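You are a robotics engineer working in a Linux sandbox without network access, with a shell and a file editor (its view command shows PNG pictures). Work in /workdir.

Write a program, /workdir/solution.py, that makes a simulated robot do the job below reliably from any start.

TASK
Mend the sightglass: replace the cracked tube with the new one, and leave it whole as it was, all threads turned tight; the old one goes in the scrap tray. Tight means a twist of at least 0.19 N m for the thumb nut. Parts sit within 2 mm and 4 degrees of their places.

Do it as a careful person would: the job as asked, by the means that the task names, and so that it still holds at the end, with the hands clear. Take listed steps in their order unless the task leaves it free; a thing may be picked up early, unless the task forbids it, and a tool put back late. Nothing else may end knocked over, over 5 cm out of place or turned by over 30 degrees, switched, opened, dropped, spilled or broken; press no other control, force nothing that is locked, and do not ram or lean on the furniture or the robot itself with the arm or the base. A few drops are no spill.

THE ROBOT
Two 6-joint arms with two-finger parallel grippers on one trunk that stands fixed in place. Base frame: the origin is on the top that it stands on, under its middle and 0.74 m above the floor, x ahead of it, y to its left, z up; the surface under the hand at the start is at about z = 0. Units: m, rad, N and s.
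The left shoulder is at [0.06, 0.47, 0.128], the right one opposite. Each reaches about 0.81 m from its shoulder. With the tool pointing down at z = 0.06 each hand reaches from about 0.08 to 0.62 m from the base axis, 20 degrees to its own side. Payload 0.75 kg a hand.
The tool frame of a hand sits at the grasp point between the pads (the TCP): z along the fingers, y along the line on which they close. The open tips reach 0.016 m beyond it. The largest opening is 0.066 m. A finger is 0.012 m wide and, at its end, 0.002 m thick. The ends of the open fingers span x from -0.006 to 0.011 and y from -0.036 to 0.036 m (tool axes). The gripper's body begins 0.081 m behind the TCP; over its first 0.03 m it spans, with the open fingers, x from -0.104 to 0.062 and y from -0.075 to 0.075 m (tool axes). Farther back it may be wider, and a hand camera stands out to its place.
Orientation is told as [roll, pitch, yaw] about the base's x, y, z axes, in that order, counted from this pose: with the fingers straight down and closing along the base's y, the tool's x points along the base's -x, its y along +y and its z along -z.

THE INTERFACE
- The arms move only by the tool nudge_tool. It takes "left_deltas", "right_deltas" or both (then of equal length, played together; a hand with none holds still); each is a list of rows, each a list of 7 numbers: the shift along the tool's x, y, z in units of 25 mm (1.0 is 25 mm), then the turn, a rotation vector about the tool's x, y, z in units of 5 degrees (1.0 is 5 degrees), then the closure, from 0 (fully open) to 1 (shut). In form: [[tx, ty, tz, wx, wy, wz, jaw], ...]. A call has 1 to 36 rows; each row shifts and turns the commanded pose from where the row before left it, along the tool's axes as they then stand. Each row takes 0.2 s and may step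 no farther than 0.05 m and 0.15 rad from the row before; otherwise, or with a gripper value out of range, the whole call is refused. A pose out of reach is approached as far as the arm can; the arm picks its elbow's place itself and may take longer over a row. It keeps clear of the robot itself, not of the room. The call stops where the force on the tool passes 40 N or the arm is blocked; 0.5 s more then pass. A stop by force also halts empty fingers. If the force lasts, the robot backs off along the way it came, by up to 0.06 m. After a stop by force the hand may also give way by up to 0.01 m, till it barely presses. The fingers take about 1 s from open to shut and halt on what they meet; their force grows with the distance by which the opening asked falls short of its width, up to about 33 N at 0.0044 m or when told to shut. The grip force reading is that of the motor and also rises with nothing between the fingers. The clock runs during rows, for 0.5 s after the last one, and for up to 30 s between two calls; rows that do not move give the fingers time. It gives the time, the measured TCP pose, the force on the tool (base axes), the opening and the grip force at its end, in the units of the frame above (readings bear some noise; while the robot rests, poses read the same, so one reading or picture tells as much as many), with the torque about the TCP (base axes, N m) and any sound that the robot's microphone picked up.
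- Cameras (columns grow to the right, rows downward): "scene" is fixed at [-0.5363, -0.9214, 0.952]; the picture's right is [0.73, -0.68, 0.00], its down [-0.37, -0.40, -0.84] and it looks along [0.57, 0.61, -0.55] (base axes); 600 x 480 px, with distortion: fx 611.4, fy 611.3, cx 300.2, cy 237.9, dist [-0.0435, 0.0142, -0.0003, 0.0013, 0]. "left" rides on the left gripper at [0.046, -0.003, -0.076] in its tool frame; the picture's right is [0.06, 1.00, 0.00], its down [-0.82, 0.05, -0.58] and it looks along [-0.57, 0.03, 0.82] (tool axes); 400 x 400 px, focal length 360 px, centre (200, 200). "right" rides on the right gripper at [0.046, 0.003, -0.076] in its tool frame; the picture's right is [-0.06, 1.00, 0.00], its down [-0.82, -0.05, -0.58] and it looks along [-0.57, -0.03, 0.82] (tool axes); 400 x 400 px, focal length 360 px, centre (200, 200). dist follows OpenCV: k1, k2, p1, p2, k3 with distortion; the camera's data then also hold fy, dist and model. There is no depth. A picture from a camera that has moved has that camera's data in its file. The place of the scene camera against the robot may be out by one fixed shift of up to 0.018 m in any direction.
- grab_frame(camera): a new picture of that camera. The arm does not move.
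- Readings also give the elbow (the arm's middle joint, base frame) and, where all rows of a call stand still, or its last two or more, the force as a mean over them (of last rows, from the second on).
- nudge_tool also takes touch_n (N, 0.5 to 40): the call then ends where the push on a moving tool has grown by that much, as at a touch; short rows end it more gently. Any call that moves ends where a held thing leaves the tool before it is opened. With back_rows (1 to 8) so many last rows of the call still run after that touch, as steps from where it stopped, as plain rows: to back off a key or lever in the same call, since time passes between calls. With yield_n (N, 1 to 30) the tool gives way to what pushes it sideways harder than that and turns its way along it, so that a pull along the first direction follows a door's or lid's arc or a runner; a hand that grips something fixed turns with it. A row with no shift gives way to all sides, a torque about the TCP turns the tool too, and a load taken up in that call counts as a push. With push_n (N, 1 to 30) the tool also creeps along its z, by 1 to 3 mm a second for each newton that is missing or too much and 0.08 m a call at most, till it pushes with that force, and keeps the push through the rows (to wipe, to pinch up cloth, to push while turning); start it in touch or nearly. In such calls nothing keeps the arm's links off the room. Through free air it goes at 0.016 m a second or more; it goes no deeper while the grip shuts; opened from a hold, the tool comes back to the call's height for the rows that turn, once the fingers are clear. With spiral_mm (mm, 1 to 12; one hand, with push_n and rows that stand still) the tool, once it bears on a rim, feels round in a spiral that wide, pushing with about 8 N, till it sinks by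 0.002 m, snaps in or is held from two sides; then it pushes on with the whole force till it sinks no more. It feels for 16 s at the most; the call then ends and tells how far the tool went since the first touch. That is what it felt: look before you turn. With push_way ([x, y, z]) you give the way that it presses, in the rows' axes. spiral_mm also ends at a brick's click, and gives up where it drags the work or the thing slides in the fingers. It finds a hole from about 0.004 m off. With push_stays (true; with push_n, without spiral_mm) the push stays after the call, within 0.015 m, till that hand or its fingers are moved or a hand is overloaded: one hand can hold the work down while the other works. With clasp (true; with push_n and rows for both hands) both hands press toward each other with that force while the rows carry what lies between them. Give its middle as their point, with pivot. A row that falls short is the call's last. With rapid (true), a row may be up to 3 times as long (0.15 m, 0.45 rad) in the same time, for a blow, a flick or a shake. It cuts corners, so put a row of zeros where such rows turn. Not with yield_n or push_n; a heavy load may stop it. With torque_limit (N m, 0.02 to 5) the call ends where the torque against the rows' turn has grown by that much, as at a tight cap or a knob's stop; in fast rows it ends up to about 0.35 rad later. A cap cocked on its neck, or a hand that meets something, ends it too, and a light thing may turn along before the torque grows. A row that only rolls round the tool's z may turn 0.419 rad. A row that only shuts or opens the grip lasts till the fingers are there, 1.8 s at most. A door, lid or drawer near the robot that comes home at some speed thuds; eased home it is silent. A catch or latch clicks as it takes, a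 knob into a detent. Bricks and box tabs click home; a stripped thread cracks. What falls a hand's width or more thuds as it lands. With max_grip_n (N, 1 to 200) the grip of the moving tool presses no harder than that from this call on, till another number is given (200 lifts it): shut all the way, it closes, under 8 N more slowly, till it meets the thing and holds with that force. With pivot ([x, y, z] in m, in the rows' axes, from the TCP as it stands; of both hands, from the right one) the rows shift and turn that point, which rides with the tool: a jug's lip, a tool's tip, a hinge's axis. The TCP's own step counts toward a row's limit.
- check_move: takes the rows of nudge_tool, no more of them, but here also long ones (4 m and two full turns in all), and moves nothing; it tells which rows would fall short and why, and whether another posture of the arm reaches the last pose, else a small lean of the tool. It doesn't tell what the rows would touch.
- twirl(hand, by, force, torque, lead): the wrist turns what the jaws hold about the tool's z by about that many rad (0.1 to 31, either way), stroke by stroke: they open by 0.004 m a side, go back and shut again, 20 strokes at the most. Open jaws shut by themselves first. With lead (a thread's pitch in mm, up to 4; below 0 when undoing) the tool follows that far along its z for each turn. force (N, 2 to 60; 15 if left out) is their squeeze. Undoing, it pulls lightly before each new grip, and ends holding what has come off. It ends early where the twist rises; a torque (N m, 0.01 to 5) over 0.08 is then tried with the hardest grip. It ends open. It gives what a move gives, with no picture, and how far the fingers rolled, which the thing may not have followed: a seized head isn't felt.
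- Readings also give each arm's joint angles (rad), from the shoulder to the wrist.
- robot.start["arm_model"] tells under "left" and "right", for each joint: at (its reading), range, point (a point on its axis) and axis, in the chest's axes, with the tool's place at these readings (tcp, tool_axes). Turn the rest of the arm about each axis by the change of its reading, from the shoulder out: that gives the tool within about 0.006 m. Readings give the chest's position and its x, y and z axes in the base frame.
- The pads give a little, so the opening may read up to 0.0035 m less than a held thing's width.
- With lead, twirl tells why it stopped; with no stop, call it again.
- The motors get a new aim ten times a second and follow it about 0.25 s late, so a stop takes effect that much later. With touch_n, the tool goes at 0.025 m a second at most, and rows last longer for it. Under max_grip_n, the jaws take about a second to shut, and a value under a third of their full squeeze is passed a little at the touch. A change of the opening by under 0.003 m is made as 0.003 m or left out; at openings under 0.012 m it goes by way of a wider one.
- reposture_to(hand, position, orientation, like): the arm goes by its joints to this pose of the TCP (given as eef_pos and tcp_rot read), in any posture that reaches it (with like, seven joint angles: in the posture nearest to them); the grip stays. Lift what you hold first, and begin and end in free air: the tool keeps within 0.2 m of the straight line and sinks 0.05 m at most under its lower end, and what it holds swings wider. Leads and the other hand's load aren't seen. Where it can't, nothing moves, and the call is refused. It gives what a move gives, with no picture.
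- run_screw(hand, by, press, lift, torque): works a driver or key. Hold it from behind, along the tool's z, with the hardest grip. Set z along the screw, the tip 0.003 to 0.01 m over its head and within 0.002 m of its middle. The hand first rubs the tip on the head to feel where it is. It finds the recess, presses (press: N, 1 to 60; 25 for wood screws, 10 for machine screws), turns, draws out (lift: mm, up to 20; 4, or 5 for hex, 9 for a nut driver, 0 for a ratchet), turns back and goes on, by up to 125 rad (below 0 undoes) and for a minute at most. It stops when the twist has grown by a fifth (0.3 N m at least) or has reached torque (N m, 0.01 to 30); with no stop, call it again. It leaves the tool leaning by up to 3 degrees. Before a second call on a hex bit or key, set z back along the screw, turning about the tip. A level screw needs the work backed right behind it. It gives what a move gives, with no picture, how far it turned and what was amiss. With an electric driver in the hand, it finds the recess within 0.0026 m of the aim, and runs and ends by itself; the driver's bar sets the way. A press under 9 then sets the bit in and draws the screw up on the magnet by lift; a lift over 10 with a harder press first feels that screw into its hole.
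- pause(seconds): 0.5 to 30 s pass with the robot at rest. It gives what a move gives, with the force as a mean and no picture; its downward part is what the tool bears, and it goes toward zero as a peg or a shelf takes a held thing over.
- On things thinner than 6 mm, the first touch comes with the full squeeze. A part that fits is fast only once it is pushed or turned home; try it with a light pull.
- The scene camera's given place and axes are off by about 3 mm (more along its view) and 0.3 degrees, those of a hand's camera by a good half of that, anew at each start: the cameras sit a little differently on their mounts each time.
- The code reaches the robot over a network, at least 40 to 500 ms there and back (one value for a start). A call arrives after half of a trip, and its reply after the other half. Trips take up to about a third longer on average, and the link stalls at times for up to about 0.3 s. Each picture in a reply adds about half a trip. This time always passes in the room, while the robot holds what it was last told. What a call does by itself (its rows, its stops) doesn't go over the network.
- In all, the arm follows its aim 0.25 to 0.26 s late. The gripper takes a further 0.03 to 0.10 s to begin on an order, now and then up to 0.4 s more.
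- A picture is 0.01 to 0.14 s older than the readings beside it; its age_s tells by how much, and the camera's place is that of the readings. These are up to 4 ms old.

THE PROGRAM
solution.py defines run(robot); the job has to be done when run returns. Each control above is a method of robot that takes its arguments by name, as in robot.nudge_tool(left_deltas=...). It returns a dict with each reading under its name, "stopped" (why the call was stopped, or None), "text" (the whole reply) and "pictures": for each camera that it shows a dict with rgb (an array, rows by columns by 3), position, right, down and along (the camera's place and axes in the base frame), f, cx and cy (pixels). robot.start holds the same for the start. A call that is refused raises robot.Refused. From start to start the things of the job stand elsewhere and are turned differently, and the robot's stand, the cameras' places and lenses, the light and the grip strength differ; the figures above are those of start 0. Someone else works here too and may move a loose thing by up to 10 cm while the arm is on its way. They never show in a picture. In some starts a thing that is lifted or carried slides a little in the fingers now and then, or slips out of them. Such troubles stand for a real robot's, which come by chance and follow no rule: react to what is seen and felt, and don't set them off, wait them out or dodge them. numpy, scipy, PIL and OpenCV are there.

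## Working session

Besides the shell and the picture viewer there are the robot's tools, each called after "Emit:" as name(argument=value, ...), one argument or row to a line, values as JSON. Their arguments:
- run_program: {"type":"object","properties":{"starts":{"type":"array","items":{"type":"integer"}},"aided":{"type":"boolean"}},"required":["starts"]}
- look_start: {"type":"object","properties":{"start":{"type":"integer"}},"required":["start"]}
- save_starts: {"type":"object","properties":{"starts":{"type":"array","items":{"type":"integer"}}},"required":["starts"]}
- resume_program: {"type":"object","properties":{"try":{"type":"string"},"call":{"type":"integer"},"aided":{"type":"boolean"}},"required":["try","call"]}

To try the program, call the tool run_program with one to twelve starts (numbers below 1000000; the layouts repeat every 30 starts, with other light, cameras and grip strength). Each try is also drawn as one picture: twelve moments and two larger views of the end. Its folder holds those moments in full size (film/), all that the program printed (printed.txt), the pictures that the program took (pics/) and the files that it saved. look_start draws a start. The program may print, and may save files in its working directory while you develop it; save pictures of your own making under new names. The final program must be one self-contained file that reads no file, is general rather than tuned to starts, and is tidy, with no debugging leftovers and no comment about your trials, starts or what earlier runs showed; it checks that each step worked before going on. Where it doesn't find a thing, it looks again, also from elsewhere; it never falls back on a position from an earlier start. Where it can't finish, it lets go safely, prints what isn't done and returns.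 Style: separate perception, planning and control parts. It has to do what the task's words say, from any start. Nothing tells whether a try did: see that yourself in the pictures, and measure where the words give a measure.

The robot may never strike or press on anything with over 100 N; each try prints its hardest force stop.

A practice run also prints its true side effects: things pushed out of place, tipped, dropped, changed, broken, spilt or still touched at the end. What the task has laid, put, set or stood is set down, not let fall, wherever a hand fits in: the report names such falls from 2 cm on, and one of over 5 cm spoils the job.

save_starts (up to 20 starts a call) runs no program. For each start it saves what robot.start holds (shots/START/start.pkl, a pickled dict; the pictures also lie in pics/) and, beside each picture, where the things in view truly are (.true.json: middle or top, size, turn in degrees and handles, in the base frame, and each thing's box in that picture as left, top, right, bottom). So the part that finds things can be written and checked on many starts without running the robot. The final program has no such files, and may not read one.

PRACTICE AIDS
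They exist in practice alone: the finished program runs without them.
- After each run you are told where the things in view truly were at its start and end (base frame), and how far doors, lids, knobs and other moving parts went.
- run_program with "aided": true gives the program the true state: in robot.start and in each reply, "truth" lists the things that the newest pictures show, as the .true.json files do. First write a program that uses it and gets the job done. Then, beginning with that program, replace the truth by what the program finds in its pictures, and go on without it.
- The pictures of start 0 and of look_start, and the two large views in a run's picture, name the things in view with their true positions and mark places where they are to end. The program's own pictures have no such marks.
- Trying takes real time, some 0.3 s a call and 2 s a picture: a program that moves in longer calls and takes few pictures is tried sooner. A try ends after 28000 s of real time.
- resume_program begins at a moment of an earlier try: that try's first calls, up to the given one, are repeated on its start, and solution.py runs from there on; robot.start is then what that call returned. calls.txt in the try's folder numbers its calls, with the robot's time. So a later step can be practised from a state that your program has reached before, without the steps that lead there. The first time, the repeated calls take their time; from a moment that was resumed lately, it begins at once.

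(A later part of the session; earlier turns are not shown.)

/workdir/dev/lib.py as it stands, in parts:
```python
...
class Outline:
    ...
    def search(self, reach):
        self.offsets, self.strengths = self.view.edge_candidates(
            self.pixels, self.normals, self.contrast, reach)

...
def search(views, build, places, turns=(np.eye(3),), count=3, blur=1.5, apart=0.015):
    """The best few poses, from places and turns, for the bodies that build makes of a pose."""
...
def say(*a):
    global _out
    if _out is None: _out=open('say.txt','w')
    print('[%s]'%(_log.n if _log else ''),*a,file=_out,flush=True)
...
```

```bash
cd /workdir && cat src/50_arm.py
```

```text
# --------------------------------------------------------------------------------------
# Control: the arm's kinematics, its calibration and friction-aware motion
# --------------------------------------------------------------------------------------

class Dropped(Exception):
    """The hand has lost what it held."""


class Chain:
    """Nominal kinematics of one arm, from the robot's own description."""

    def __init__(self, model, chest):
        self.used = [k for k, axis in enumerate(model["axis"]) if np.linalg.norm(axis) > 0.5]
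        axes = np.array(model["axis"])[self.used]
        self.axes = axes / np.linalg.norm(axes, axis=1)[:, None]
        self.points = np.array(model["point"])[self.used] + chest
        self.home = np.array(model["at"])[self.used]
        self.low, self.high = np.array(model["range"])[self.used].T
        self.tool = pose(np.add(model["tcp"], chest), orthonormal(model["tool_axes"]).T)
        self.swing_sense, self.roll_sense = np.sign(self.axes[[0, 5], 2])

    def frames(self, q):
        T, axes, points = np.eye(4), [], []
        for axis, point, angle in zip(self.axes, self.points, q - self.home):
            axes.append(T[:3, :3] @ axis)
            points.append(apply(T, point))
            R = rot(axis * angle)
            T = T @ pose(point - R @ point, R)
        return T @ self.tool, np.array(axes), np.array(points)

    def forward(self, q):
        return self.frames(q)[0]

    def solve(self, goal, q, forward=None):
        """Joint angles near q that put the tool at goal, or None."""
        for _ in range(40):
            T, axes, points = self.frames(q)
            miss = gap(forward(q) if forward else T, goal)
            if np.abs(miss).max() < 1e-5:
                return q if np.all((q > self.low) & (q < self.high)) else None
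            J = np.c_[np.cross(axes, T[:3, 3] - points), axes].T
            step = J.T @ np.linalg.solve(J @ J.T + 1e-6 * np.eye(6), miss)
            q = q + step * min(1.0, 0.4 / np.abs(step).max())
        return None


class Calibration:
    """Where the camera truly is at given joint readings, learnt from views of the stand.

    The unknowns are an offset for each joint, the sag of shoulder and elbow under their
    load, the camera's seat on the hand, and the place of the stand.
    """

    PRIOR = np.r_[np.array([1.2, 0.8, 0.8, 2.5, 2.5, 3.5]) * DEG, 0.02, 0.02,
                  [1.0 * MM] * 3, [0.2 * DEG] * 3, 0.012, 0.012, 1.5 * DEG]
    SCATTER = spread(0.35 * MM, 0.1 * DEG)

    def __init__(self, chain, mount):
        self.chain, self.mount = chain, mount
        self.restart(np.eye(4))

    def restart(self, stand):
        self.stand_guess = np.r_[stand[:2, 3], heading(stand)]
        self.anchor = None
        self.x = np.zeros(len(self.PRIOR))
        self.sightings = []

    def own_camera(self, q, x):
        v = x * self.PRIOR
        points = self.chain.frames(q)[2]
        levers = np.linalg.norm(points[4, :2] - points[1:3, :2], axis=1) - (0.37, 0.3)
        offsets = v[:6] + np.r_[0, v[6:8] * levers, 0, 0, 0]
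        return self.chain.forward(q + offsets) @ displaced(self.mount, v[8:14])

    def camera(self, q):
        """The camera's pose; with an anchor, in the frame in which the stand is there."""
        T = self.own_camera(q, self.x)
        return T if self.anchor is None else self.anchor @ inverse(self.own_stand(self.x)) @ T

    def roll_offset(self):
        return self.x[5] * self.PRIOR[5]

    def tool(self, q):
        return self.camera(q) @ inverse(self.mount)

    def own_stand(self, x):
        place = self.stand_guess + (x * self.PRIOR)[14:]
        return upright(place[0], place[1], 0, place[2])

    def stand(self):
        return self.own_stand(self.x) if self.anchor is None else self.anchor

    def add(self, q, view):
        """Take in a view whose pose was fitted to the stand."""
        stand = self.stand()
        turn = np.kron(np.eye(2), stand[:3, :3])
        covariance = np.linalg.inv(turn.T @ view.information @ turn + np.eye(6))
        weight = np.linalg.inv(np.linalg.cholesky(covariance + np.diag(self.SCATTER ** 2)))
        self.sightings.append((q, inverse(stand) @ view.T, weight))
        trust = np.ones(len(self.sightings))
        for _ in range(3):
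            self.x = least_squares(lambda x: np.r_[x, (self.misses(x) * trust[:, None]).ravel()],
                                   self.x, rounds=1)[0]
            trust = (1 + (self.misses(self.x) ** 2).sum(1) / 20) ** -0.5

    def misses(self, x):
        back = inverse(self.own_stand(x))
        return np.array([weight @ gap(seen, back @ self.own_camera(q, x))
                         for q, seen, weight in self.sightings])


class Hand:
    """One arm with its gripper and camera, commanded in true poses.

    A joint stands still until its aim leads it by the width of its friction band, so the
    aims that are sent lead each joint by that much in the way that it has to go.
    """

    BAND = np.array([2.5, 17.0, 6.5, 2.5, 4.5, 4.0]) * MM
    SLACK = np.array([0.6, 1.5, 1.0, 2.0, 2.0, 3.0]) * MM
    SAG = np.array([0.0, 8.0, 0.0, 0.0, 0.0, 0.0]) * MM
    STIFFNESS = np.array([80.0, 85.0, 130.0, 15.0, 35.0, 10.0])
    DRAG = 4.0
    TORQUE_BIAS = np.array([0.0, 0.4, 0.15, 0.0, 0.0, 0.0])

    def __init__(self, robot, side):
        self.robot, self.side = robot, side
        start = robot.start
        self.chain = Chain(start["arm_model"][side], np.array(start["chest position"]))
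        self.jaw = 0.0
        self.note(start)
        self.lead = np.zeros(6)
        self.pressing = False
        self.load = None
        picture = start["pictures"][side]
        self.given_mount = inverse(self.read_pose()) @ camera_pose(picture)
        self.calibration = Calibration(self.chain, self.given_mount)

    # ---- readings

    def note(self, reply):
        self.reply = reply
        q = np.array(self.reading("joint angles"))[self.chain.used]
        finer = self.chain.solve(self.read_pose(), q)
        self.q = finer if finer is not None and np.abs(finer - q).max() < 0.02 else q
        return reply

    def reading(self, name):
        return self.reply[f"{self.side}_{name}"]

    def read_pose(self):
        R = Rotation.from_euler("xyz", self.reading("tcp_rot")).as_matrix()
        return pose(self.reading("eef_pos"), R @ FINGERS_DOWN)

    @property
    def T(self):
        return self.calibration.tool(self.q)

    @property
    def opening(self):
        return self.reading("width")

    @property
    def force(self):
        return self.reply.get(f"{self.side}_mean force", self.reading("contact_force"))

    def hull(self):
        """Points on the hand, and on its load or where its fingers are bound for, in tool axes."""
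        if self.load:
            return np.r_[hand_hull(self.opening), apply(self.load.hold, self.load.shape.hull())]
        return np.r_[hand_hull(self.opening), hand_hull((1 - self.jaw) * JAW_TRAVEL)]

    def felt_lead(self):
        """How far each joint's aim leads it, judged by the motors' torque."""
        _, axes, points = self.chain.frames(self.q)
        torque = np.r_[np.cross(axes[:3], points[4] - points[:3]) @ self.force,
                       axes[3:] @ self.reading("ft_torque")]
        return (self.TORQUE_BIAS - torque) / self.STIFFNESS

    # ---- pictures

    def picture(self):
        return self.robot.grab_frame(camera=self.side)["pictures"][self.side]

    def view(self, picture=None, spread=None):
        view = View(picture or self.picture(), self.calibration.camera(self.q), spread)
        view.mask_fingers(self.T, self.opening)
        if self.load:
            self.load.T = self.T @ self.load.hold
        return view

    def find_mount(self, picture):
        """Learn the camera's seat on the hand from the fingers in a picture."""
        view = View(picture, self.given_mount, spread(1.6 * MM, 0.17 * DEG))
        fingers = [Body(fingers_shape(self.opening), np.eye(4))]
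        align_roughly(view, fingers, view, 30, scales=(0.94, 0.97, 1.0, 1.03, 1.06))
        fit([view], fingers, anchors={view: self.given_mount})
        self.calibration.mount = view.T
        return fingers[0].support

    # ---- motion

    def joints_for(self, goal, q=None):
        return self.chain.solve(goal, self.q if q is None else q, self.calibration.tool)

    def aim(self, q, lead):
        return self.chain.forward(q + lead - self.SAG)

    def rows(self, aims):
        rows = []
        for a, b in zip(aims, aims[1:]):
            step = inverse(a) @ b
            rows.append([*(step[:3, 3] / 0.025).tolist(),
                         *(rotvec(step[:3, :3]) / (5 * DEG)).tolist(), float(self.jaw)])
        return rows

    def send(self, rows, **options):
        """Play rows; False if they were stopped or fell short."""
        reply = self.note(self.robot.nudge_tool(**{f"{self.side}_deltas": rows}, **options))
        done = not reply["stopped"] and "out of reach" not in reply["text"]
        if not done:
            self.lead, self.pressing = self.felt_lead(), False
        if self.load and (self.opening < self.load.width / 3 or "left the tool" in reply["text"]):
            self.load = None
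            raise Dropped
        return done

    def still(self, count):
        return [[0, 0, 0, 0, 0, 0, self.jaw]] * count

    def follow(self, path, rest=0, **options):
        """Go through joint positions, one for each row; False if the move was stopped."""
        q, lead = self.q, self.lead if self.pressing else np.clip(self.lead, -self.BAND, self.BAND)
        self.pressing = False
        needed = np.abs(np.array(path) - q).max(0) > self.SLACK
        aims = [self.aim(q, lead)]
        for target in path:
            lead = np.where(needed, np.sign(target - q) * self.BAND, lead - (target - q))
            q = target
            last, step = aims[-1], gap(aims[-1], self.aim(q, lead))
            n = int(max(np.linalg.norm(step[:3]) / 0.049, np.linalg.norm(step[3:]) / 0.149)) + 1
            aims += [displaced(last, step * (k + 1) / n) for k in range(n)]
        rows = self.rows(aims) + self.still(rest)
        for k in range(0, len(rows), 36):
            if not self.send(rows[k:k + 36], **options):
                return False
        self.lead = lead + q - self.q
        return True

    def bearing(self, T):
        return np.arctan2(*(T[:2, 3] - self.chain.points[0, :2])[::-1])

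    def radius(self, T):
        return np.linalg.norm(T[:2, 3] - self.chain.points[0, :2])

    def roll_at(self, T):
        """How far the last joint has turned the hand at T, about the vertical."""
        offset = self.chain.roll_sense * self.calibration.roll_offset()
        return wrapped(heading(T) - self.bearing(T) - offset)

    def stations(self, start, goal, step, turn):
        """Poses from start to goal, round the arm's base and the way that the wrist can turn."""
        base = self.chain.points[0] * (1, 1, 0)
        swing = wrapped(self.bearing(goal) - self.bearing(start))
        spin = self.roll_at(goal) - self.roll_at(start)
        swung = pose(base, rot((0, 0, -swing))) @ pose(-base) @ goal
        way = gap(start, displaced(swung, np.r_[0, 0, 0, 0, 0, -spin]))
        length = np.hypot(np.linalg.norm(way[:3]), swing * self.radius(start))
        angle = np.hypot(spin + swing, np.linalg.norm(way[3:]))
        n = int(np.ceil(max(length / step, angle / turn, 1)))
        return [pose(base, rot((0, 0, swing * f))) @ pose(-base)
                @ displaced(displaced(start, way * f), np.r_[0, 0, 0, 0, 0, spin * f])
                for f in np.arange(1, n + 1) / n]

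    def drawn_in(self, T, radius):
        """T, brought toward the arm's base till it is no farther out than radius."""
        return pose(min(0, radius - self.radius(T)) * direction(self.bearing(T))) @ T

    def path(self, goals, step=0.025):
        """Joint positions, one for each row, that lead through the goals; None if out of reach."""
        start, q, path = self.T, self.q, []
        for goal in goals:
            for T in self.stations(start, goal, step, 0.131):
                q = self.joints_for(T, q)
                if q is None:
                    return None
                path.append(q)
            start = goal
        return path

    def through(self, goals, step=0.025, **options):
        path = self.path(goals, step)
        if path is None:
            raise Unreachable(f"the {self.side} hand cannot reach that far")
        return self.follow(path, **options)

    def move(self, goal, step=0.025, **options):
        return self.through([goal], step, **options)

    def reaches(self, T, spare):
        """Whether the tool can stand at T with that angle to spare in every joint."""
        chain = self.chain
        q = self.joints_for(T, np.r_[chain.swing_sense * self.bearing(T), 0.0, 1.5, 0.0, 1.64,
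                                     chain.roll_sense * self.roll_at(T)])
        return q is not None and np.all(np.minimum(q - chain.low, chain.high - q) > spare)

    def objections(self, path):
        """What the robot has against a path: it will not let the arm meet the robot itself."""
        path = path[::-len(path) // 35][::-1]
        aims = [self.aim(self.q, self.lead)] + [self.aim(q, 0) for q in path]
        try:
            text = self.robot.check_move(**{f"{self.side}_deltas": self.rows(aims)})["text"]
        except self.robot.Refused:
            return True
        return "short" in text

    def keeps_clear(self, T, margin):
        """Whether the tool can go down to T, and by margin beyond, without meeting the robot."""
        above = [self.drawn_in(at_height(end, max(0.2, T[2, 3])), 0.28) for end in (self.T, T)]
        beyond = raised(self.drawn_in(T, self.radius(T) - margin / 2), -margin)
        path = self.path([*above, at_height(T, above[1][2, 3]), T, beyond], 0.05)
        return path is not None and not self.objections(path)

    def relax(self):
        """Take the aim back to where the arm is, so that it presses on nothing."""
        lead = self.lead if self.pressing else np.clip(self.lead, -self.BAND, self.BAND)
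        self.lead, self.pressing = np.zeros(6), False
        self.send(self.rows([self.aim(self.q, lead), self.aim(self.q, self.lead)]))

    def roll(self, angle, step=0.415, rest=0, **options):
        """Turn the last joint to angle; False if the turn was stopped."""
        by = angle - self.q[5]
        n = int(np.ceil(abs(by) / step))
        rows = [[0, 0, 0, 0, 0, float(-by / n / (5 * DEG)), self.jaw]] * n
        return self.send(self.still(1) + rows + self.still(rest), **options)

    def descend(self, goal, within=0.6 * MM):
        """Come down on goal in stages, so that the joints keep their way while they correct.

        False if something is in the way.
        """
        stages = [raised(goal, height * MM) for height in (14, 7, 3)]
        for stage in [T for T in stages if T[2, 3] < self.T[2, 3] - MM] + [goal]:
            if not self.move(stage, step=0.008, rest=3) or self.push() > 12:
                return False
        for _ in range(5):
            miss = gap(self.T, goal)
            level = abs(miss[2]) < 1.2 * MM
            if level and np.linalg.norm(miss[:2]) < within:
                break
            aim = at_height(goal, self.T[2, 3]) if level else goal
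            if not self.move(aim, rest=3) or self.push() > 12:
                return False
        return True

    def push(self):
        """The force with which the hand bears down, once it has been moving down."""
        return self.force[2] - self.DRAG

    def press(self, goal, force, step=1.5 * MM):
        """Go down in short steps till the hand bears force (True) or is at goal (False)."""
        z = self.T[2, 3]
        while self.T[2, 3] > goal[2, 3] and z > goal[2, 3] - 8 * MM:
            z -= step
            self.move(at_height(goal, z), rest=2)
            self.pressing = True
            if self.push() > force:
                return True
        return False

    def grip(self, opening, **options):
        self.jaw = float(np.clip(1 - opening / JAW_TRAVEL, 0, 1))
        self.send([[0, 0, 0, 0, 0, 0, self.jaw]] * 2, **options)
        return self.opening
```

```bash
cd /workdir && cat src/35_finding.py
```

```text
# --------------------------------------------------------------------------------------
# Perception: searching pictures for things
# --------------------------------------------------------------------------------------

TABLE_CELLS = (61, 101)
TABLE = grid((0.15, 0.1, 0), (0.3, 0.5), 0.01)
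SURE = 0.5
AMBER, RED, BLUE = (18, 48), (-20, 15), (200, 240)


def outline_scores(view, edges, bodies, places):
    """How well the edges agree with the bodies, when these are shifted to each place."""
    scores = np.zeros(len(places))
    tile = 0.3 * np.linalg.norm(places - view.T[:3, 3], axis=1).min()
    tiles = np.floor((places[:, :2] - places[:, :2].min(0)) / tile) @ (1, 1000)
    for key in np.unique(tiles):
        members = np.flatnonzero(tiles == key)
        middle = places[members].mean(0)
        if view.local(middle)[2] < 0.03:
            continue
        moved = [Body(body.shape, pose(middle) @ body.T) for body in bodies]
        outlines = [Outline(view, body, moved, spacing=7.0, clipped=False) for body in moved]
        points = np.concatenate([apply(o.body.T, o.own) for o in outlines])
        layers = np.concatenate([edges.layers(o.normals, o.contrast) for o in outlines])
        rows, columns = view.index(points + (places[members] - middle)[:, None])
        scores[members] = (edges.maps[layers, rows, columns] * view.clear[rows, columns]).mean(1)
    return scores


def search(views, build, places, turns=(np.eye(3),), count=3, blur=1.5, apart=0.015):
    """The best few poses, from places and turns, for the bodies that build makes of a pose."""
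    if not len(places):
        return []
    maps = [EdgeMap(view, blur) for view in views]
    scores = np.array([sum(outline_scores(view, edges, build(pose(axes=turn)), places)
                           for view, edges in zip(views, maps)) for turn in turns])
    best, found = scores.max(0), []
    for _ in range(count):
        k = best.argmax()
        found.append((best[k], pose(places[k], turns[scores[:, k].argmax()])))
        best[np.linalg.norm(places - places[k], axis=1) < apart] = -np.inf
    return found


def surest(bodies, least=SURE):
    """The body that the pictures support best, or None if none is supported well enough."""
    return max((body for body in bodies if body.support > least),
               key=lambda body: body.support, default=None)


def yaws(first, last, step):
    return [rot((0, 0, yaw * DEG)) for yaw in np.arange(first, last, step)]


def coloured_places(view, hues, z, count=3, width=0.0):
    """Where the largest patches of a strong colour, and of some width, lie at height z."""
    hsv = cv2.cvtColor(cv2.GaussianBlur(view.rgb, (0, 0), 0.8), cv2.COLOR_RGB2HSV).astype(float)
    mask = ((2 * hsv[..., 0] - hues[0]) % 360 < hues[1] - hues[0]) & (hsv[..., 1] > 110)
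    labels, _ = ndimage.label(ndimage.binary_closing(mask & (hsv[..., 2] > 35), iterations=2))
    sizes, places = np.bincount(labels.ravel(), minlength=2)[1:], []
    for k in np.argsort(-sizes)[:10]:
        if sizes[k] >= 8:
            place = view.on_plane(np.array(ndimage.center_of_mass(labels == k + 1))[::-1], z)
            across = np.sqrt(sizes[k]) * view.local(place)[2] / view.focal[0]
            if np.hypot(*place[:2]) < 0.8 and across > width:
                places.append(place * (1, 1, 0))
    return places[:count]


def bare_table(views, things, centre):
    """For each place of TABLE, how far round it some view shows nothing but plain table."""
    bare = np.zeros(len(TABLE), bool)
    for view in views:
        seen, at = in_sight(view, TABLE + (0, 0, MM), things), view.index(TABLE)
        sample = seen & (np.linalg.norm(TABLE - centre, axis=1) < 0.3)
        if sample.sum() > 50:
            colour = cv2.GaussianBlur(view.tone, (0, 0), 1.0)[at]
            ratio = colour / np.median(colour[sample], axis=0)
            edge = np.sqrt((view.gx ** 2 + view.gy ** 2).mean(2))[at]
            plain = (abs(ratio.mean(1) - 1) < 0.15) & (np.ptp(ratio, axis=1) < 0.05) & (edge < 3)
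            bare |= seen & plain
    bare = ndimage.median_filter(bare.reshape(TABLE_CELLS[::-1]), 3)
    return 0.01 * ndimage.distance_transform_edt(np.pad(bare, 1))[1:-1, 1:-1].ravel()


def in_sight(view, points, screens):
    seen = view.shows(points)
    for screen in screens:
        back = inverse(screen.T)
        seen &= ~screen.shape.hides(apply(back, points), apply(back, view.T[:3, 3]))
    return seen


def find_on_table(views, shape, places, screens, toppled=False):
    """Bodies of this shape that may stand, or lie toppled, at one of the places."""
    def build(T):
        return [Body(shape, T @ rest)]

    rest, turns = (ON_ITS_SIDE[shape], yaws(0, 360, 10)) if toppled else (np.eye(4), [np.eye(3)])
    middles = places + apply(rest, shape.hull()).mean(0)
    places = places[np.any([in_sight(view, middles, screens) for view in views], axis=0)]
    found = []
    for _, T in search(views, build, places, turns, blur=1.2, apart=0.02):
        body = build(T)[0]
        body.spread = spread((3 * MM, 3 * MM, MM), (0.2 * DEG, 0.2 * DEG, 5 * DEG * toppled))
        fit(views, [body], 5.0 if toppled else 3.0, screens=screens)
        if shape is FLANGE:
            turns = [body.T[:3, :3] @ turn for turn in yaws(-60, 60, 2)]
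            body.T = search(views, build, body.T[None, :3, 3], turns, count=1, blur=1.0)[0][1]
            body.spread[5] = 3 * DEG
            fit(views, [body], 2.0, screens=screens)
        whole = min(len(Outline(view, body, clipped=False).own) for view in views)
        if body.points > 0.55 * whole:
            found.append(body)
    return found


def find_on_glass(views, part, glass, rise):
    """A body where the part has fallen onto the glass, up to rise above its home; or None."""
    floor = glass.home(part)[2, 3]
    level = grid(at_height(glass.stand.T, floor)[:3, 3], 0.05, 2 * MM)
    places = np.concatenate([level + (0, 0, z) for z in np.linspace(0, rise, 4)])
    for twin in glass.seated:
        if twin.shape is part.shape:
            places = places[np.linalg.norm(places[:, :2] - twin.T[:2, 3], axis=1) > 0.022]
    found = []
    for _, T in search(views, lambda T: [Body(part.shape, T)], places, [glass.stand.T[:3, :3]]):
        found.append(Body(part.shape, T, spread(3 * MM, (8 * DEG, 8 * DEG, 3 * DEG))))
        fit(views, found[-1:], 8.0, screens=glass.bodies())
    return surest([body for body in found if -4 * MM < body.T[2, 3] - floor < rise + 4 * MM], 0.55)


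def glass_guesses(view):
    """Poses at which a view may show the sight glass, told by its amber tube."""
    places = [grid(place, 0.05, 0.004) for place in coloured_places(view, AMBER, 0.1)]
    places = np.concatenate([np.zeros((0, 3)), *places])
    return [T for _, T in search([view], lambda T: Glass(T).bodies(), places, yaws(0, 360, 5), 2)]


def find_large(views, shape, places, turns, screens, blur):
    """The surest body of this shape at one of the places and turns, or None."""
    found = []
    for _, T in search(views, lambda T: [Body(shape, T)], places, turns, 5, blur, apart=0.04):
        body = Body(shape, T, spread((0.01, 0.01, MM), (0, 0, 3 * DEG)))
        fit(views, [body], 8.0, screens=screens)
        found.append(Body(shape, upright(*body.T[:2, 3], 0, heading(body.T))))
        found[-1].support = body.support * min(1, body.points / 40)
    return surest(found, 0.45)


def find_leaflet(views, screens):
    places = grid((0.45, 0.2, 0), (0.2, 0.4), 0.008)
    return find_large(views, LEAFLET, places, yaws(-150, -29, 3), screens, 3.0)


def find_tray(views, screens):
    places = [grid(place, 0.08, 0.004) for view in views
              for place in coloured_places(view, RED, 0.02, 1)]
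    places = np.concatenate([np.zeros((0, 3)), *places])
    for screen in screens:
        if not isinstance(screen, Part):
            places = places[screen.shape.distance(apply(inverse(screen.T), places)) > 0.045]
    return find_large(views, TRAY, places, yaws(0, 180, 4), screens, 2.0)


def holds_amber(view, tray):
    """Whether the amber of the cracked tube shows within the tray."""
    return any(np.all(np.abs(apply(inverse(tray.T), place)[:2]) < (0.06, 0.045))
               for place in coloured_places(view, AMBER, 0.035, width=0.025))


def find_bell(views, screens):
    """The blue bell, which is no part of the job but is about the size of a seal; or None."""
    for view in views:
        for place in coloured_places(view, BLUE, 0.018, width=0.035):
            if in_sight(view, place[None] + (0, 0, 0.018), screens):
                return Body(BELL, pose(place))
    return None


def find_hold(view, part):
    """How a part sits in the fingers, between which it may have slid."""
    def build(T):
        return [Body(part.shape, T @ pose(-PADS) @ part.hold)]

    places = grid(0, (0.006, 0.012), MM)[:, [0, 2, 1]] + PADS + (0, 0, 0.004)
    turns = [rot((0, angle * DEG, 0)) for angle in range(-4, 5, 2)]
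    guesses = [build(T)[0] for _, T in search([view], build, places, turns, blur=2.0, apart=0.003)]
    unmoved = Body(part.shape, part.hold)
    for body in (unmoved, *guesses):
        slack = 1 if body is unmoved else 3
        body.spread = spread((slack * MM, MM, 0.8 * slack * MM),
                             (0.4 * DEG, 0.4 * slack * DEG, 3 * DEG * (part.shape is FLANGE)))
        fit([view], [body], 5.0)
    best = max(guesses, key=lambda body: body.support)
    return best.T if best.support > unmoved.support + 0.04 else unmoved.T


def seal_clings(view, tube):
    """Whether a dark ring stands out on either side of the tube's foot."""
    eye = apply(inverse(tube.T), view.T[:3, 3])
    for side in (-1, 1):
        arc = direction(np.arctan2(eye[1], eye[0]) + side * np.arange(76, 94, 2) * DEG)
        ring = min(view.shade(apply(tube.T, r * arc + (0, 0, z)))
                   for r in (0.0235, 0.025) for z in (0.007, 0.001, -0.005))
        if ring < 0.5 * view.shade(apply(tube.T, 0.033 * arc)):
            return True
    return False


def seat_is_empty(view, seal, tube):
    """Whether light metal shows, past the lifted tube, where the black lower seal belongs."""
    eye = apply(inverse(seal.T), view.T[:3, 3])
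    front = np.arctan2(eye[1], eye[0])
    arc, flanks = (direction(front + np.array(angles) * DEG)
                   for angles in (range(-44, 45, 4), (-100, -90, -80, 80, 90, 100)))
    rings = [apply(seal.T, r * arc + (0, 0, 0.003)) for r in (0.0205, 0.022, 0.0235)]
    rings = [ring[in_sight(view, ring, [tube])] for ring in rings]
    darkest = min((view.shade(ring) for ring in rings if len(ring) > 2), default=0)
    return darkest > 0.33 * view.shade(apply(seal.T, 0.042 * flanks))
```

```bash
cd /workdir && cat dev/trace.py dev/devtools.py | head -150; ls runs | tail -30; ls runs/086_start343 | head; sed -n 370,400p runs/086_start343/calls.txt | cut -c1-200
```

```text
# ---- tracing wrappers (dev only)
_fit=fit; _nfit=[0]; SAVE=True
def fit(views,bodies,blur=4.0,anchors=None,screens=()):
    before={i:(anchors or {}).get(i,i.T) for i in [*views,*bodies] if i.spread is not None}
    _fit(views,bodies,blur,anchors,screens)
    if _log is None: return
    import inspect
    say('  fit',inspect.stack()[1].function,' '.join('%s:%.2f/%d'%(getattr(b,'name','b')[:7].replace(' ','_'),b.support,b.points) for b in bodies if b.points),*[('view' if isinstance(i,View) else 'body')+str(gap(T,i.T)*np.r_[[1e3]*3,[1/DEG]*3]) for i,T in before.items()])
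    if SAVE:
        _nfit[0]+=1; os.makedirs('fits',exist_ok=True)
        im=cv2.resize(views[0].rgb,None,fx=1.25,fy=1.25,interpolation=cv2.INTER_CUBIC); im=(255*(im/255.)**0.7).astype(np.uint8)
        for b in bodies:
            o=Outline(views[0],b,[*bodies,*screens])
            if not len(o.own): continue
            o.search(5)
            for u,k in zip(o.pixels,o.match(1.0)[1]): cv2.circle(im,tuple(np.round((u+.5)*1.25-.5).astype(int).tolist()),1,(0,255,0) if k>.5 else (255,0,0),-1)
        cv2.putText(im,'%d %s'%(_log.n,inspect.stack()[1].function),(5,15),0,0.5,(255,255,0))
        cv2.imwrite('fits/%04d_%03d.jpg'%(_log.n,_nfit[0]),im[...,::-1])
_send=Hand.send
def _traced_send(self,rows,**o):
    ok=_send(self,rows,**o); r=self.reply
    e=[x for x in extra(r) if x.strip() and not x.startswith(('stopped in row','stops so far'))]
    if e or (r['stopped'] and 'torque grew' not in r['stopped']): say('  !!',r['stopped'] or '',e)
    return ok
Hand.send=_traced_send
def _wrap(cls,name,fmt=None):
    f=getattr(cls,name)
    def g(self,*a,**k):
        r=f(self,*a,**k)
        if _log is not None:
            h=self if isinstance(self,Hand) else self.hand
            part=[x.name for x in a if isinstance(x,Part)]
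            goal=[x for x in a if isinstance(x,np.ndarray) and x.shape==(4,4)]
            say(name,part or '', r if isinstance(r,(bool,float,np.bool_)) else '','t%.0f'%h.reply['t'],'p',h.T[:3,3]*1e3,'yaw%.0f'%(heading(h.T)/DEG),('miss %s'%(gap(goal[0],h.T)*np.r_[[1e3]*3,[1/DEG]*3])) if goal and cls is Hand else '','w%.1f'%(h.opening*1e3),'Fz%.0f'%h.reading('contact_force')[2],'Tz%.2f'%h.reading('ft_torque')[2],tr(h.load or (a[0] if a and isinstance(a[0],Part) else None),h))
        return r
    setattr(cls,name,g)
def tr(part,h):
    if part is None or not _log.truth: return ''
    c=(h.T@part.hold if h.load is part else part.T)[:3,3]; nm=part.name.replace('upper ','rubber ').replace('lower ','rubber ')
    L=[t for t in _log.truth if t['name']==nm and 'centre' in t]
    if not L: return ''
    t=min(L,key=lambda t:np.linalg.norm(t['centre']-c)); return 'TRUE %s foot %s tilt %s'%(t['centre'][:2],t['foot_top_z'][0],t['tilt'])
for n in ('descend','press'): _wrap(Hand,n)
for n in ('grasp','draw_out','release','screw_on','press_seal_home','tighten','unscrew','locate','insert','set_down'): _wrap(Worker,n)
def drive(robot,resume=None,until=99,replay=None):
    global _log
    robot=_log=Log(robot,replay)
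    if resume: job,k0=restore(robot,*resume)
    else: job,k0=Job(robot),0
    for k,step in enumerate(job.steps()):
        if k0<=k<=until:
            say('=====',step.__name__)
            try: step()
            except Exception as e:
                import traceback; say('FAILED',repr(e),' < '.join('%s:%d'%(f.name,f.lineno) for f in traceback.extract_tb(e.__traceback__)[::-1] if f.name not in('g','_traced_send'))); return job
            checkpoint(robot,(job,k+1),step.__name__)
    return job

_fh=find_hold
def find_hold(view,part):
    T=_fh(view,part); g=gap(part.hold,T)*np.r_[[1e3]*3,[1/DEG]*3]
    say('  hold',part.name,g,'NOTE slid' if abs(g[:3]).max()>4 or abs(g[3:5]).max()>3 else ''); return T
_fl=find_large
def find_large(views,shape,*a):
    b=_fl(views,shape,*a); say('  large',shape is TRAY,b and (round(b.support,2),b.T[:2,3],round(heading(b.T)/DEG)),'' if b and b.support>.55 else 'NOTE weak'); return b
_sc=seal_clings
def seal_clings(view,tube):
    c=_sc(view,tube)
    if c: say('NOTE cling')
    return c
_tr=Worker.back_off
def _trace(self,part):
    say('NOTE dropped',part.name,(self.hand.T@part.hold)[:3,3]*1e3,[(t['centre'],t['tilt']) for t in _log.truth or [] if t['name'][-4:]==part.name[-4:]]); _tr(self,part)
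Worker.back_off=_trace
_og=Worker.sees_on_glass
def _ong(self,glass,part):
    r=_og(self,glass,part); say('NOTE on glass',r,part.T[:3,3]*1e3,'tilt',tilt(part.T)/DEG); return r
Worker.sees_on_glass=_ong
_ha=holds_amber
def holds_amber(view,tray):
    r=_ha(view,tray); say('amber',r,[apply(inverse(tray.T),p)[:2]*1e3 for p in coloured_places(view,AMBER,0.035,width=0.025)]); return r
_ro=Bench.rule_out
def _rule(self,spot): say('  ruled out',spot[:2,3]); _ro(self,spot)
Bench.rule_out=_rule
_sk=Worker.seek
def _seek(self,part):
    b=part.T[:3,3]; _sk(self,part); say('NOTE' if np.linalg.norm(b-part.T[:3,3])>.02 else '','seek',part.name,b*1e3,part.T[:3,3]*1e3)
Worker.seek=_seek
_ft=Worker.feels_tight
def _feels(self):
    r=_ft(self); say('   felt',r,self.hand.reading('ft_torque')[2]); return r
Worker.feels_tight=_feels

_ss=Worker.sees_seated
def _sees(self,glass,part):
    r=_ss(self,glass,part); say('' if r else 'NOTE','seated',part.name,r,'%.2f'%part.support,tr(part,self.hand)); return r
Worker.sees_seated=_sees

_sis=seat_is_empty
def seat_ratio(view,seal,tube):
    eye=apply(inverse(seal.T),view.T[:3,3]); front=np.arctan2(eye[1],eye[0])
    arc,flanks=(direction(front+np.array(a)*DEG) for a in (range(-44,45,4),(-100,-90,-80,80,90,100)))
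    rings=[apply(seal.T,r*arc+(0,0,0.003)) for r in (0.0205,0.022,0.0235)]; rings=[g[in_sight(view,g,[tube])] for g in rings]
    return np.round([view.shade(g)/view.shade(apply(seal.T,0.042*flanks)) if len(g)>2 else -1 for g in rings],2)
def seat_is_empty(view,seal,tube):
    r=_sis(view,seal,tube); say('NOTE' if r else '','empty',r,seat_ratio(view,seal,tube)); return r

def dense_hand(w):
    tip=np.linspace((8,0,16),(-2,0,16),6); root=np.linspace((25,0,-81),(-36,0,-81),6); P=[]
    for f in (0,.5,1):
        P.append(np.linspace(tip+(0,3*f,0),root+(0,45*f,0),26).reshape(-1,3)*MM+(0,w/2,0))
    P=np.concatenate(P)
    return np.concatenate([P,P*(1,-1,1),grid((-0.021,0,-0.081),(0.083,0.075),0.0075),grid((-0.025,0,-0.115),(0.105,0.075),0.015)])
_fo=Hand.follow
def _follow(self,path,*a,**k):
    import inspect
    f=inspect.stack()[1]
    if f.function=='travel' and _log is not None:
        bench=f.frame.f_locals['self'].bench; Q=[self.q,*path]; w0=self.opening; w1=w0 if self.load else (1-self.jaw)*JAW_TRAVEL; c=[]
        for i in range(2*len(path)+1):
            T=self.calibration.tool((Q[i//2]+Q[(i+1)//2])/2); H=dense_hand(w0+(w1-w0)*min(1,i/10))
            if self.load: H=np.r_[H,apply(self.load.hold,self.load.shape.hull())]
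            c.append(bench.clearance(apply(T,H),self.load))
        c=np.array(c)*1e3
        if c.min()<min(7,c[0]-1.5,c[-1]-1.5): say('NOTE near miss %.0f at %d/%d ends %.0f %.0f'%(c.min(),c.argmin(),len(c),c[0],c[-1]),inspect.stack()[2].function)
    return _fo(self,path,*a,**k)
Hand.follow=_follow


# ---------------- dev tools ----------------
import pickle, json, sys, os, time
np.set_printoptions(precision=2, suppress=True, linewidth=220)
class Log:
    def __init__(s,robot,replay=None):
        s._r=robot; s.start=robot.start; s.Refused=robot.Refused; s.n=0; s.t=0; s.old=[]
        if replay:
            L=readlog('/workdir/runs/'+replay[0]); s.start=L[0][2]; s.old=L[1:replay[1]+1]
        s.truth=s.start.get('truth')
        s._f=open('log.pkl','wb'); s.note('start',{},s.start)
    def note(s,name,k,r):
        pickle.dump((name,k,r),s._f); s._f.flush()
    def __getattr__(s,name):
        def f(**k):
            if s.n<len(s.old):
                n0,k0,r=s.old[s.n]
                if n0!=name: raise RuntimeError('replay differs at %d: %s %s'%(s.n+1,n0,name))
            else:
                try: r=getattr(s._r,name)(**k)
                except s.Refused as e: r=dict(refused=str(e))
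081_start324
081_start325
081_start326
082_start327
082_start328
082_start329
082_start330
082_start331
082_start332
082_start333
082_start334
082_start335
082_start336
082_start337
082_start338
083_start327
084_start327
085_start329
086_start339
086_start340
086_start341
086_start342
086_start343
086_start344
086_start345
086_start346
086_start347
086_start348
086_start349
086_start350
calls.txt
ck_19.pkl
ck_222.pkl
ck_259.pkl
ck_296.pkl
ck_34.pkl
ck_346.pkl
ck_378.pkl
film
film.png
370 677.4 s nudge_tool
371 678.8 s nudge_tool
372 680.1 s nudge_tool
373 681.6 s nudge_tool
374 682.9 s nudge_tool
375 683.9 s nudge_tool
376 685.3 s nudge_tool
377 687.1 s nudge_tool
378 687.4 s grab_frame
379 688.2 s check_move
380 688.6 s check_move
381 694.3 s nudge_tool
382 694.5 s grab_frame
383 696.7 s nudge_tool
384 700.1 s nudge_tool
385 701.7 s nudge_tool
386 703.3 s nudge_tool
387 704.9 s nudge_tool
388 706.5 s nudge_tool
389 708.1 s nudge_tool
390 709.7 s nudge_tool
391 711.1 s nudge_tool
392 711.5 s check_move
393 711.9 s check_move
394 716.6 s nudge_tool
395 718.2 s nudge_tool
396 719.6 s nudge_tool
397 720.0 s check_move
398 722.9 s nudge_tool
399 723.1 s grab_frame
400 723.7 s check_move
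```

```bash
cd /workdir && grep -h "grasp \['upper seal'\]" runs/0{79,80,81,82,86}_start*/say.txt | awk '{for(i=1;i<=NF;i++) if($i ~ /^w[0-9]/) print $i}' | sort | uniq -c | sort -k2 ; for r in 343 348; do echo == $r; grep -n -A12 "===== put_seal_on" runs/086_start$r/say.txt | cut -c1-220; done; echo; grep -A12 "===== put_seal_on" runs/086_start344/say.txt | cut -c1-220
```

```text
      3 w21.6
      4 w21.9
      1 w22.1
      2 w22.4
      1 w5.5
      5 w5.7
      1 w5.8
      3 w5.9
      1 w6.0
      1 w6.1
      1 w6.2
      1 w6.5
      3 w6.7
     34 w6.8
     30 w6.9
     35 w7.0
      2 w7.1
== 343
157:[378] ===== put_seal_on
158-[382]   fit find_on_table b:0.81/131 body[-0.88 -0.98 -1.31  0.    0.    0.  ]
159-[382]   fit find_on_table b:0.17/112 body[ 0.67 -0.72  0.06 -0.    0.   -0.  ]
160-[382]   fit find_on_table b:0.08/125 body[-0.03  1.06 -0.05 -0.    0.   -0.  ]
161-[382] locate ['upper seal'] True t694 p [-87.43 277.52 110.94] yaw-135  w65.6 Fz-0 Tz0.04 TRUE [-0.107, 0.297] foot 0.0 tilt 180
162-[389] descend  True t708 p [-89.71 281.43  21.67] yaw-135 miss [-0.43 -0.14 -0.01 -0.01  0.2  -0.17] w21.9 Fz-7 Tz0.02 
163-[390] grasp ['upper seal'] True t710 p [-89.92 281.45  22.07] yaw-135  w5.7 Fz0 Tz0.02 TRUE [-0.108, 0.297] foot 0.0 tilt 179
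164-[394] NOTE dropped upper seal [ 49.61 138.31 137.81] [([0.084, 0.16, 0.006], 0)]
165-[402]   fit find_on_glass b:0.53/261 body[-2.55 -0.43 -8.56  8.82  9.36  0.03]
166-[402]   fit find_on_glass b:0.39/265 body[ 2.54 -2.87 -6.99  2.1   7.22 -0.05]
167-[402]   fit find_on_glass b:0.44/277 body[ 5.29 -0.87 -5.45 12.67  3.27 -0.  ]
168-[402] NOTE on glass False [ 49.61 138.31   0.  ] tilt 0.0
169-[406]   fit find_on_table b:0.70/93 body[ 3.46 -0.92  0.08 -0.    0.01  0.  ]
== 348
157:[350] ===== put_seal_on
158-[354]   fit find_on_table b:0.82/135 body[-0.2   0.29 -0.11  0.    0.01 -0.  ]
159-[354]   fit find_on_table b:0.20/143 body[-0.22 -0.7  -0.19  0.    0.01 -0.  ]
160-[354]   fit find_on_table b:0.18/152 body[-0.67 -0.05 -0.18 -0.01  0.    0.  ]
161-[354] locate ['upper seal'] True t589 p [-123.34  306.89  110.45] yaw180  w66.1 Fz6 Tz-0.02 TRUE [-0.116, 0.332] foot 0.0 tilt 180
162-[364] descend  True t606 p [-122.79  307.94   22.42] yaw-180 miss [ 0.75  0.1  -0.47  0.16 -0.23  0.12] w22.4 Fz0 Tz0.01 
163-[365] grasp ['upper seal'] True t607 p [-122.48  307.13   22.61] yaw-179  w5.9 Fz0 Tz0.03 TRUE [-0.116, 0.331] foot 0.0 tilt 179
164-[368] NOTE near miss 5 at 50/79 ends 38 15 insert
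165-[369] NOTE dropped upper seal [-102.5   275.    228.52] [([-0.089, -0.261, 0.025], 84)]
166-[377]   fit find_on_glass b:0.51/265 body[-2.59  0.49 -7.52 11.57  5.89 -0.25]
167-[377]   fit find_on_glass b:0.40/262 body[ 1.35 -0.51 -4.63  0.73  6.9   0.06]
168-[377]   fit find_on_glass b:0.45/279 body[ 0.8  -4.5  -4.4  11.11  5.91 -0.04]
169-[377] NOTE on glass False [-102.5  275.     0. ] tilt 0.0

[358] ===== put_seal_on
[362]   fit find_on_table b:0.78/143 body[-0.31 -0.76  0.13  0.   -0.03  0.  ]
[362]   fit find_on_table b:0.15/121 body[-0.37 -0.02 -0.08 -0.   -0.    0.  ]
[362]   fit find_on_table b:0.18/81 body[-1.37 -0.35 -0.04  0.   -0.01 -0.  ]
[362] locate ['upper seal'] True t625 p [201.91 317.95 114.2 ] yaw30  w65.5 Fz-0 Tz-0.03 TRUE [0.207, 0.295] foot 0.0 tilt 180
[371] descend  True t640 p [201.5  319.18  23.37] yaw30 miss [ 0.14 -0.17  0.24 -0.1  -0.14  0.15] w22.0 Fz-0 Tz0.04 
[372] grasp ['upper seal'] True t642 p [202.57 318.15  23.48] yaw30  w6.8 Fz2 Tz0.00 TRUE [0.208, 0.294] foot 0.0 tilt 180
[377]   fit find_hold b:0.83/151 body[-0.56  0.35 -1.38  0.26 -0.05  0.  ]
[377]   fit find_hold b:0.83/151 body[ 0.42  0.4  -1.52  0.21 -0.25 -0.  ]
[377]   fit find_hold b:0.83/151 body[-0.1   0.4   1.31  0.18  1.39 -0.  ]
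[377]   fit find_hold b:0.83/150 body[-0.45  0.4  -4.19  0.29 -3.36 -0.  ]
[377]   hold upper seal [-0.56  0.35 -1.38  0.26 -0.05  0.  ] 
[377]   fit sight b:0.68/144 new_tub:0.72/194 view[-0.41  0.04 -0.16  0.03  0.01 -0.03] body[-0.29  0.36  1.03 -0.15 -0.07 -0.  ]
```

```bash
cd /workdir && python3 - <<'E'
import glob,re
rows=[]
for f in sorted(glob.glob('runs/*_start*/say.txt')):
    L=open(f).read().split('\n')
    if int(f.split('/')[1][:3])<55: continue
    step=''
    for i,l in enumerate(L):
        if '=====' in l: step=l.split()[-1]
        if "grasp ['upper seal'] True" in l:
            w=float(re.search(r' w([0-9.]+)',l).group(1))
            nxt=[]
            for m in L[i+1:]:
                if '=====' in m or "grasp [" in m: break
                if 'NOTE dropped' in m: nxt.append('DROP')
                if 'hold upper seal' in m and not any(x.startswith('hold') for x in nxt): nxt.append('hold'+m.split('seal')[1][:52])
            rows.append((f.split('/')[1],step,w,nxt,re.search(r'p \[.*?\]',l).group(0),L[i-1][L[i-1].find('miss'):][:50] if 'miss' in L[i-1] else ''))
print(len(rows))
import collections
print(collections.Counter((r[1],r[2]<6.5,'DROP' in r[3]) for r in rows))
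for r in rows:
    if r[2]<6.5 or 'DROP' in r[3]: print(*r[:5])
E
```

```text
172
Counter({('take_seal_off', False, False): 85, ('put_seal_on', False, False): 61, ('put_seal_on', True, False): 21, ('take_seal_off', False, True): 3, ('put_seal_on', True, True): 2})
061_start181 take_seal_off 6.9 ['DROP'] p ['upper seal']
064_start181 take_seal_off 6.9 ['DROP'] p ['upper seal']
066_start181 take_seal_off 6.9 ['DROP'] p ['upper seal']
072_start183 put_seal_on 5.9 ['hold [-1.32  0.47 -1.04  0.38 -0.16 -0.  ] '] p ['upper seal']
072_start184 put_seal_on 5.9 ['hold [-0.01  0.53 -0.88  0.37 -0.09 -0.  ] '] p ['upper seal']
072_start185 put_seal_on 5.9 ['hold [ 0.35  0.43 -0.57  0.27 -0.11  0.  ] '] p ['upper seal']
072_start185 put_seal_on 5.6 ['hold [ 0.02  0.42 -2.4   0.87 -1.15 -0.02] '] p ['upper seal']
072_start186 put_seal_on 5.9 ['hold [ 0.38  0.48 -0.92  0.61  0.06 -0.  ] '] p ['upper seal']
072_start188 put_seal_on 5.7 ['hold [ 0.26  0.56 -0.83  0.49 -0.23  0.  ] '] p ['upper seal']
072_start192 put_seal_on 5.9 ['hold [-0.26  0.52 -0.48  0.45 -0.06 -0.  ] '] p ['upper seal']
075_start204 put_seal_on 6.1 ['hold [-0.27  0.38 -0.17  0.27 -0.24 -0.  ] '] p ['upper seal']
075_start205 put_seal_on 6.2 ['hold [ 0.39  0.27 -1.35  0.49 -0.1   0.  ] '] p ['upper seal']
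075_start206 put_seal_on 6.0 ['hold [ 0.09  0.5  -1.2   0.49 -0.06  0.  ] '] p ['upper seal']
079_start208 put_seal_on 6.1 ['hold [ 0.52  0.47 -1.03  0.29 -0.01 -0.  ] '] p ['upper seal']
079_start209 put_seal_on 5.8 ['hold [-0.31  0.51 -0.14  0.25 -0.21  0.  ] '] p ['upper seal']
079_start303 put_seal_on 5.9 ['hold [ 0.05  0.55 -0.4   0.31 -0.09 -0.  ] '] p ['upper seal']
079_start305 put_seal_on 5.7 ['hold [ 0.2   0.46 -0.75  0.52 -0.19 -0.  ] '] p ['upper seal']
080_start309 put_seal_on 5.9 ['hold [ 0.13  0.53 -0.64  0.55 -0.2   0.  ] '] p ['upper seal']
081_start322 put_seal_on 5.5 ['hold [-0.14  0.7  -0.41  0.2  -0.07 -0.  ] '] p ['upper seal']
081_start324 put_seal_on 5.7 ['hold [-0.18  0.57 -0.45  0.37 -0.13  0.  ] '] p ['upper seal']
082_start332 put_seal_on 6.2 ['hold [ 0.77  0.5  -0.64  0.28 -0.21 -0.  ] '] p ['upper seal']
082_start336 put_seal_on 5.7 ['hold [-1.22  0.47 -1.03  0.46 -0.18 -0.  ] '] p ['upper seal']
086_start341 put_seal_on 5.7 ['hold [-0.2   0.54 -1.05  0.4  -0.11  0.  ] '] p ['upper seal']
086_start343 put_seal_on 5.7 ['DROP'] p ['upper seal']
086_start346 put_seal_on 6.0 ['hold [-0.45  0.56 -0.27  0.37 -0.19 -0.  ] '] p ['upper seal']
086_start348 put_seal_on 5.9 ['DROP'] p ['upper seal']
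```

```bash
cd /workdir && python3 - <<'E'
import glob,re
import numpy as np
rows=[]
for f in sorted(glob.glob('runs/*_start*/say.txt')):
    L=open(f).read().split('\n')
    if int(f.split('/')[1][:3])<70: continue
    step=''
    for i,l in enumerate(L):
        if '=====' in l: step=l.split()[-1]
        if "grasp ['upper seal'] True" in l:
            w=float(re.search(r' w([0-9.]+)',l).group(1))
            p=np.array(re.search(r' p \[([^\]]*)\]',l[l.find('True'):]).group(1).split(),float)
            yaw=float(re.search(r'yaw(-?\d+)',l).group(1))
            h=None; loc=None
            for m in L[i+1:]:
                if '=====' in m or "grasp [" in m: break
                if 'hold upper seal' in m: h=np.array(re.search(r'\[([^\]]*)\]',m.split('seal')[1]).group(1).split(),float); break
            rows.append((step,w,p,yaw,h,f.split('/')[1]))
for st in ('take_seal_off','put_seal_on'):
    R=[r for r in rows if r[0]==st]
    for lo in (True,False):
        Q=[r for r in R if (r[1]<6.5)==lo]
        if not Q: continue
        print(st,'low' if lo else 'normal',len(Q),'z',np.round(np.percentile([r[2][2] for r in Q],[0,25,50,75,100]),1),'hold',np.round(np.percentile([r[4][2] for r in Q if r[4] is not None],[0,25,50,75,100]),1),'hx',np.round(np.percentile([r[4][0] for r in Q if r[4] is not None],[0,25,50,75,100]),1))
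R=sorted([r for r in rows if r[0]=='put_seal_on' and r[4] is not None],key=lambda r:r[2][2]+r[4][2])
print(' '.join('%.1f:%.1f'%(r[2][2]+r[4][2],r[1]) for r in R))
R=sorted([r for r in rows if r[0]=='put_seal_on'],key=lambda r:r[2][2])
print(' '.join('%.1f:%.1f'%(r[2][2],r[1]) for r in R))
E
```

```text
take_seal_off normal 84 z [149.  150.8 151.5 152.2 153.9] hold [-1.6 -1.2 -1.  -0.8  0.4] hx [-1.9 -0.4 -0.1  0.2  2.1]
put_seal_on low 23 z [ 20.4  21.8  22.6  23.7 149.8] hold [-2.4 -1.  -0.8 -0.4 -0.1] hx [-1.3 -0.3  0.   0.3  0.8]
put_seal_on normal 60 z [19.7 21.5 22.3 23.2 26.2] hold [-1.8 -0.9 -0.5 -0.2  1. ] hx [-1.3 -0.2  0.1  0.5  1.8]
19.1:6.8 19.5:6.8 20.1:6.5 20.2:6.9 20.2:6.8 20.2:6.2 20.3:6.1 20.3:7.0 20.3:6.9 20.5:6.8 20.5:7.0 20.6:6.8 20.6:5.9 20.7:5.9 20.7:6.9 20.8:5.7 20.8:6.9 20.9:6.9 20.9:6.0 20.9:6.9 20.9:7.0 20.9:7.0 21.0:6.8 21.1:6.2 21.1:6.0 21.1:7.0 21.2:7.0 21.2:6.9 21.3:6.8 21.5:7.0 21.5:6.8 21.5:7.0 21.5:6.8 21.6:5.9 21.6:7.0 21.6:7.1 21.6:6.8 21.6:7.0 21.7:6.8 21.7:6.8 21.8:6.8 21.8:6.8 21.9:7.0 21.9:6.8 22.0:6.1 22.1:6.9 22.1:6.8 22.1:7.0 22.2:7.0 22.2:5.9 22.3:7.0 22.4:5.9 22.4:5.8 22.4:5.7 22.5:6.9 22.5:6.7 22.5:6.9 22.6:6.9 22.6:6.8 22.6:6.9 22.7:6.7 22.8:7.0 22.8:7.0 23.0:5.7 23.1:6.8 23.3:7.0 23.3:5.7 23.5:5.9 23.5:6.9 23.5:5.9 23.5:7.0 23.5:7.0 23.6:6.9 23.6:5.7 23.6:7.0 23.9:6.8 24.3:6.7 24.4:5.5 24.8:6.8 25.3:6.8 147.4:5.6
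19.7:6.8 20.3:6.9 20.4:6.1 20.8:6.8 20.8:6.8 20.9:6.8 20.9:6.2 20.9:6.8 21.1:6.0 21.2:7.0 21.2:7.0 21.3:7.0 21.3:6.9 21.3:6.9 21.3:5.9 21.4:7.0 21.4:6.5 21.4:6.9 21.4:6.9 21.5:5.7 21.6:5.9 21.6:7.0 21.6:6.8 21.7:7.0 21.7:7.0 21.8:6.8 21.8:6.9 21.8:6.8 21.8:7.1 21.8:7.0 21.8:6.8 21.8:7.0 21.9:6.8 22.1:5.9 22.1:5.7 22.1:7.0 22.2:7.0 22.2:7.0 22.3:6.9 22.3:6.0 22.3:6.7 22.4:6.8 22.4:6.9 22.4:6.2 22.5:6.9 22.5:6.9 22.5:7.0 22.5:5.8 22.5:6.8 22.5:6.8 22.6:5.9 22.6:5.9 22.7:6.8 22.8:6.9 22.8:7.0 22.8:6.8 22.9:6.7 23.0:6.1 23.2:7.0 23.2:5.7 23.2:5.9 23.3:6.8 23.4:7.0 23.4:5.7 23.4:7.0 23.5:6.8 23.6:7.0 24.0:5.9 24.1:7.0 24.1:6.8 24.1:6.9 24.3:6.9 24.4:5.7 24.4:6.8 24.5:7.0 24.6:5.9 24.6:6.9 24.6:5.7 24.7:6.7 24.8:5.5 26.0:6.8 26.2:6.8 149.8:5.6
```

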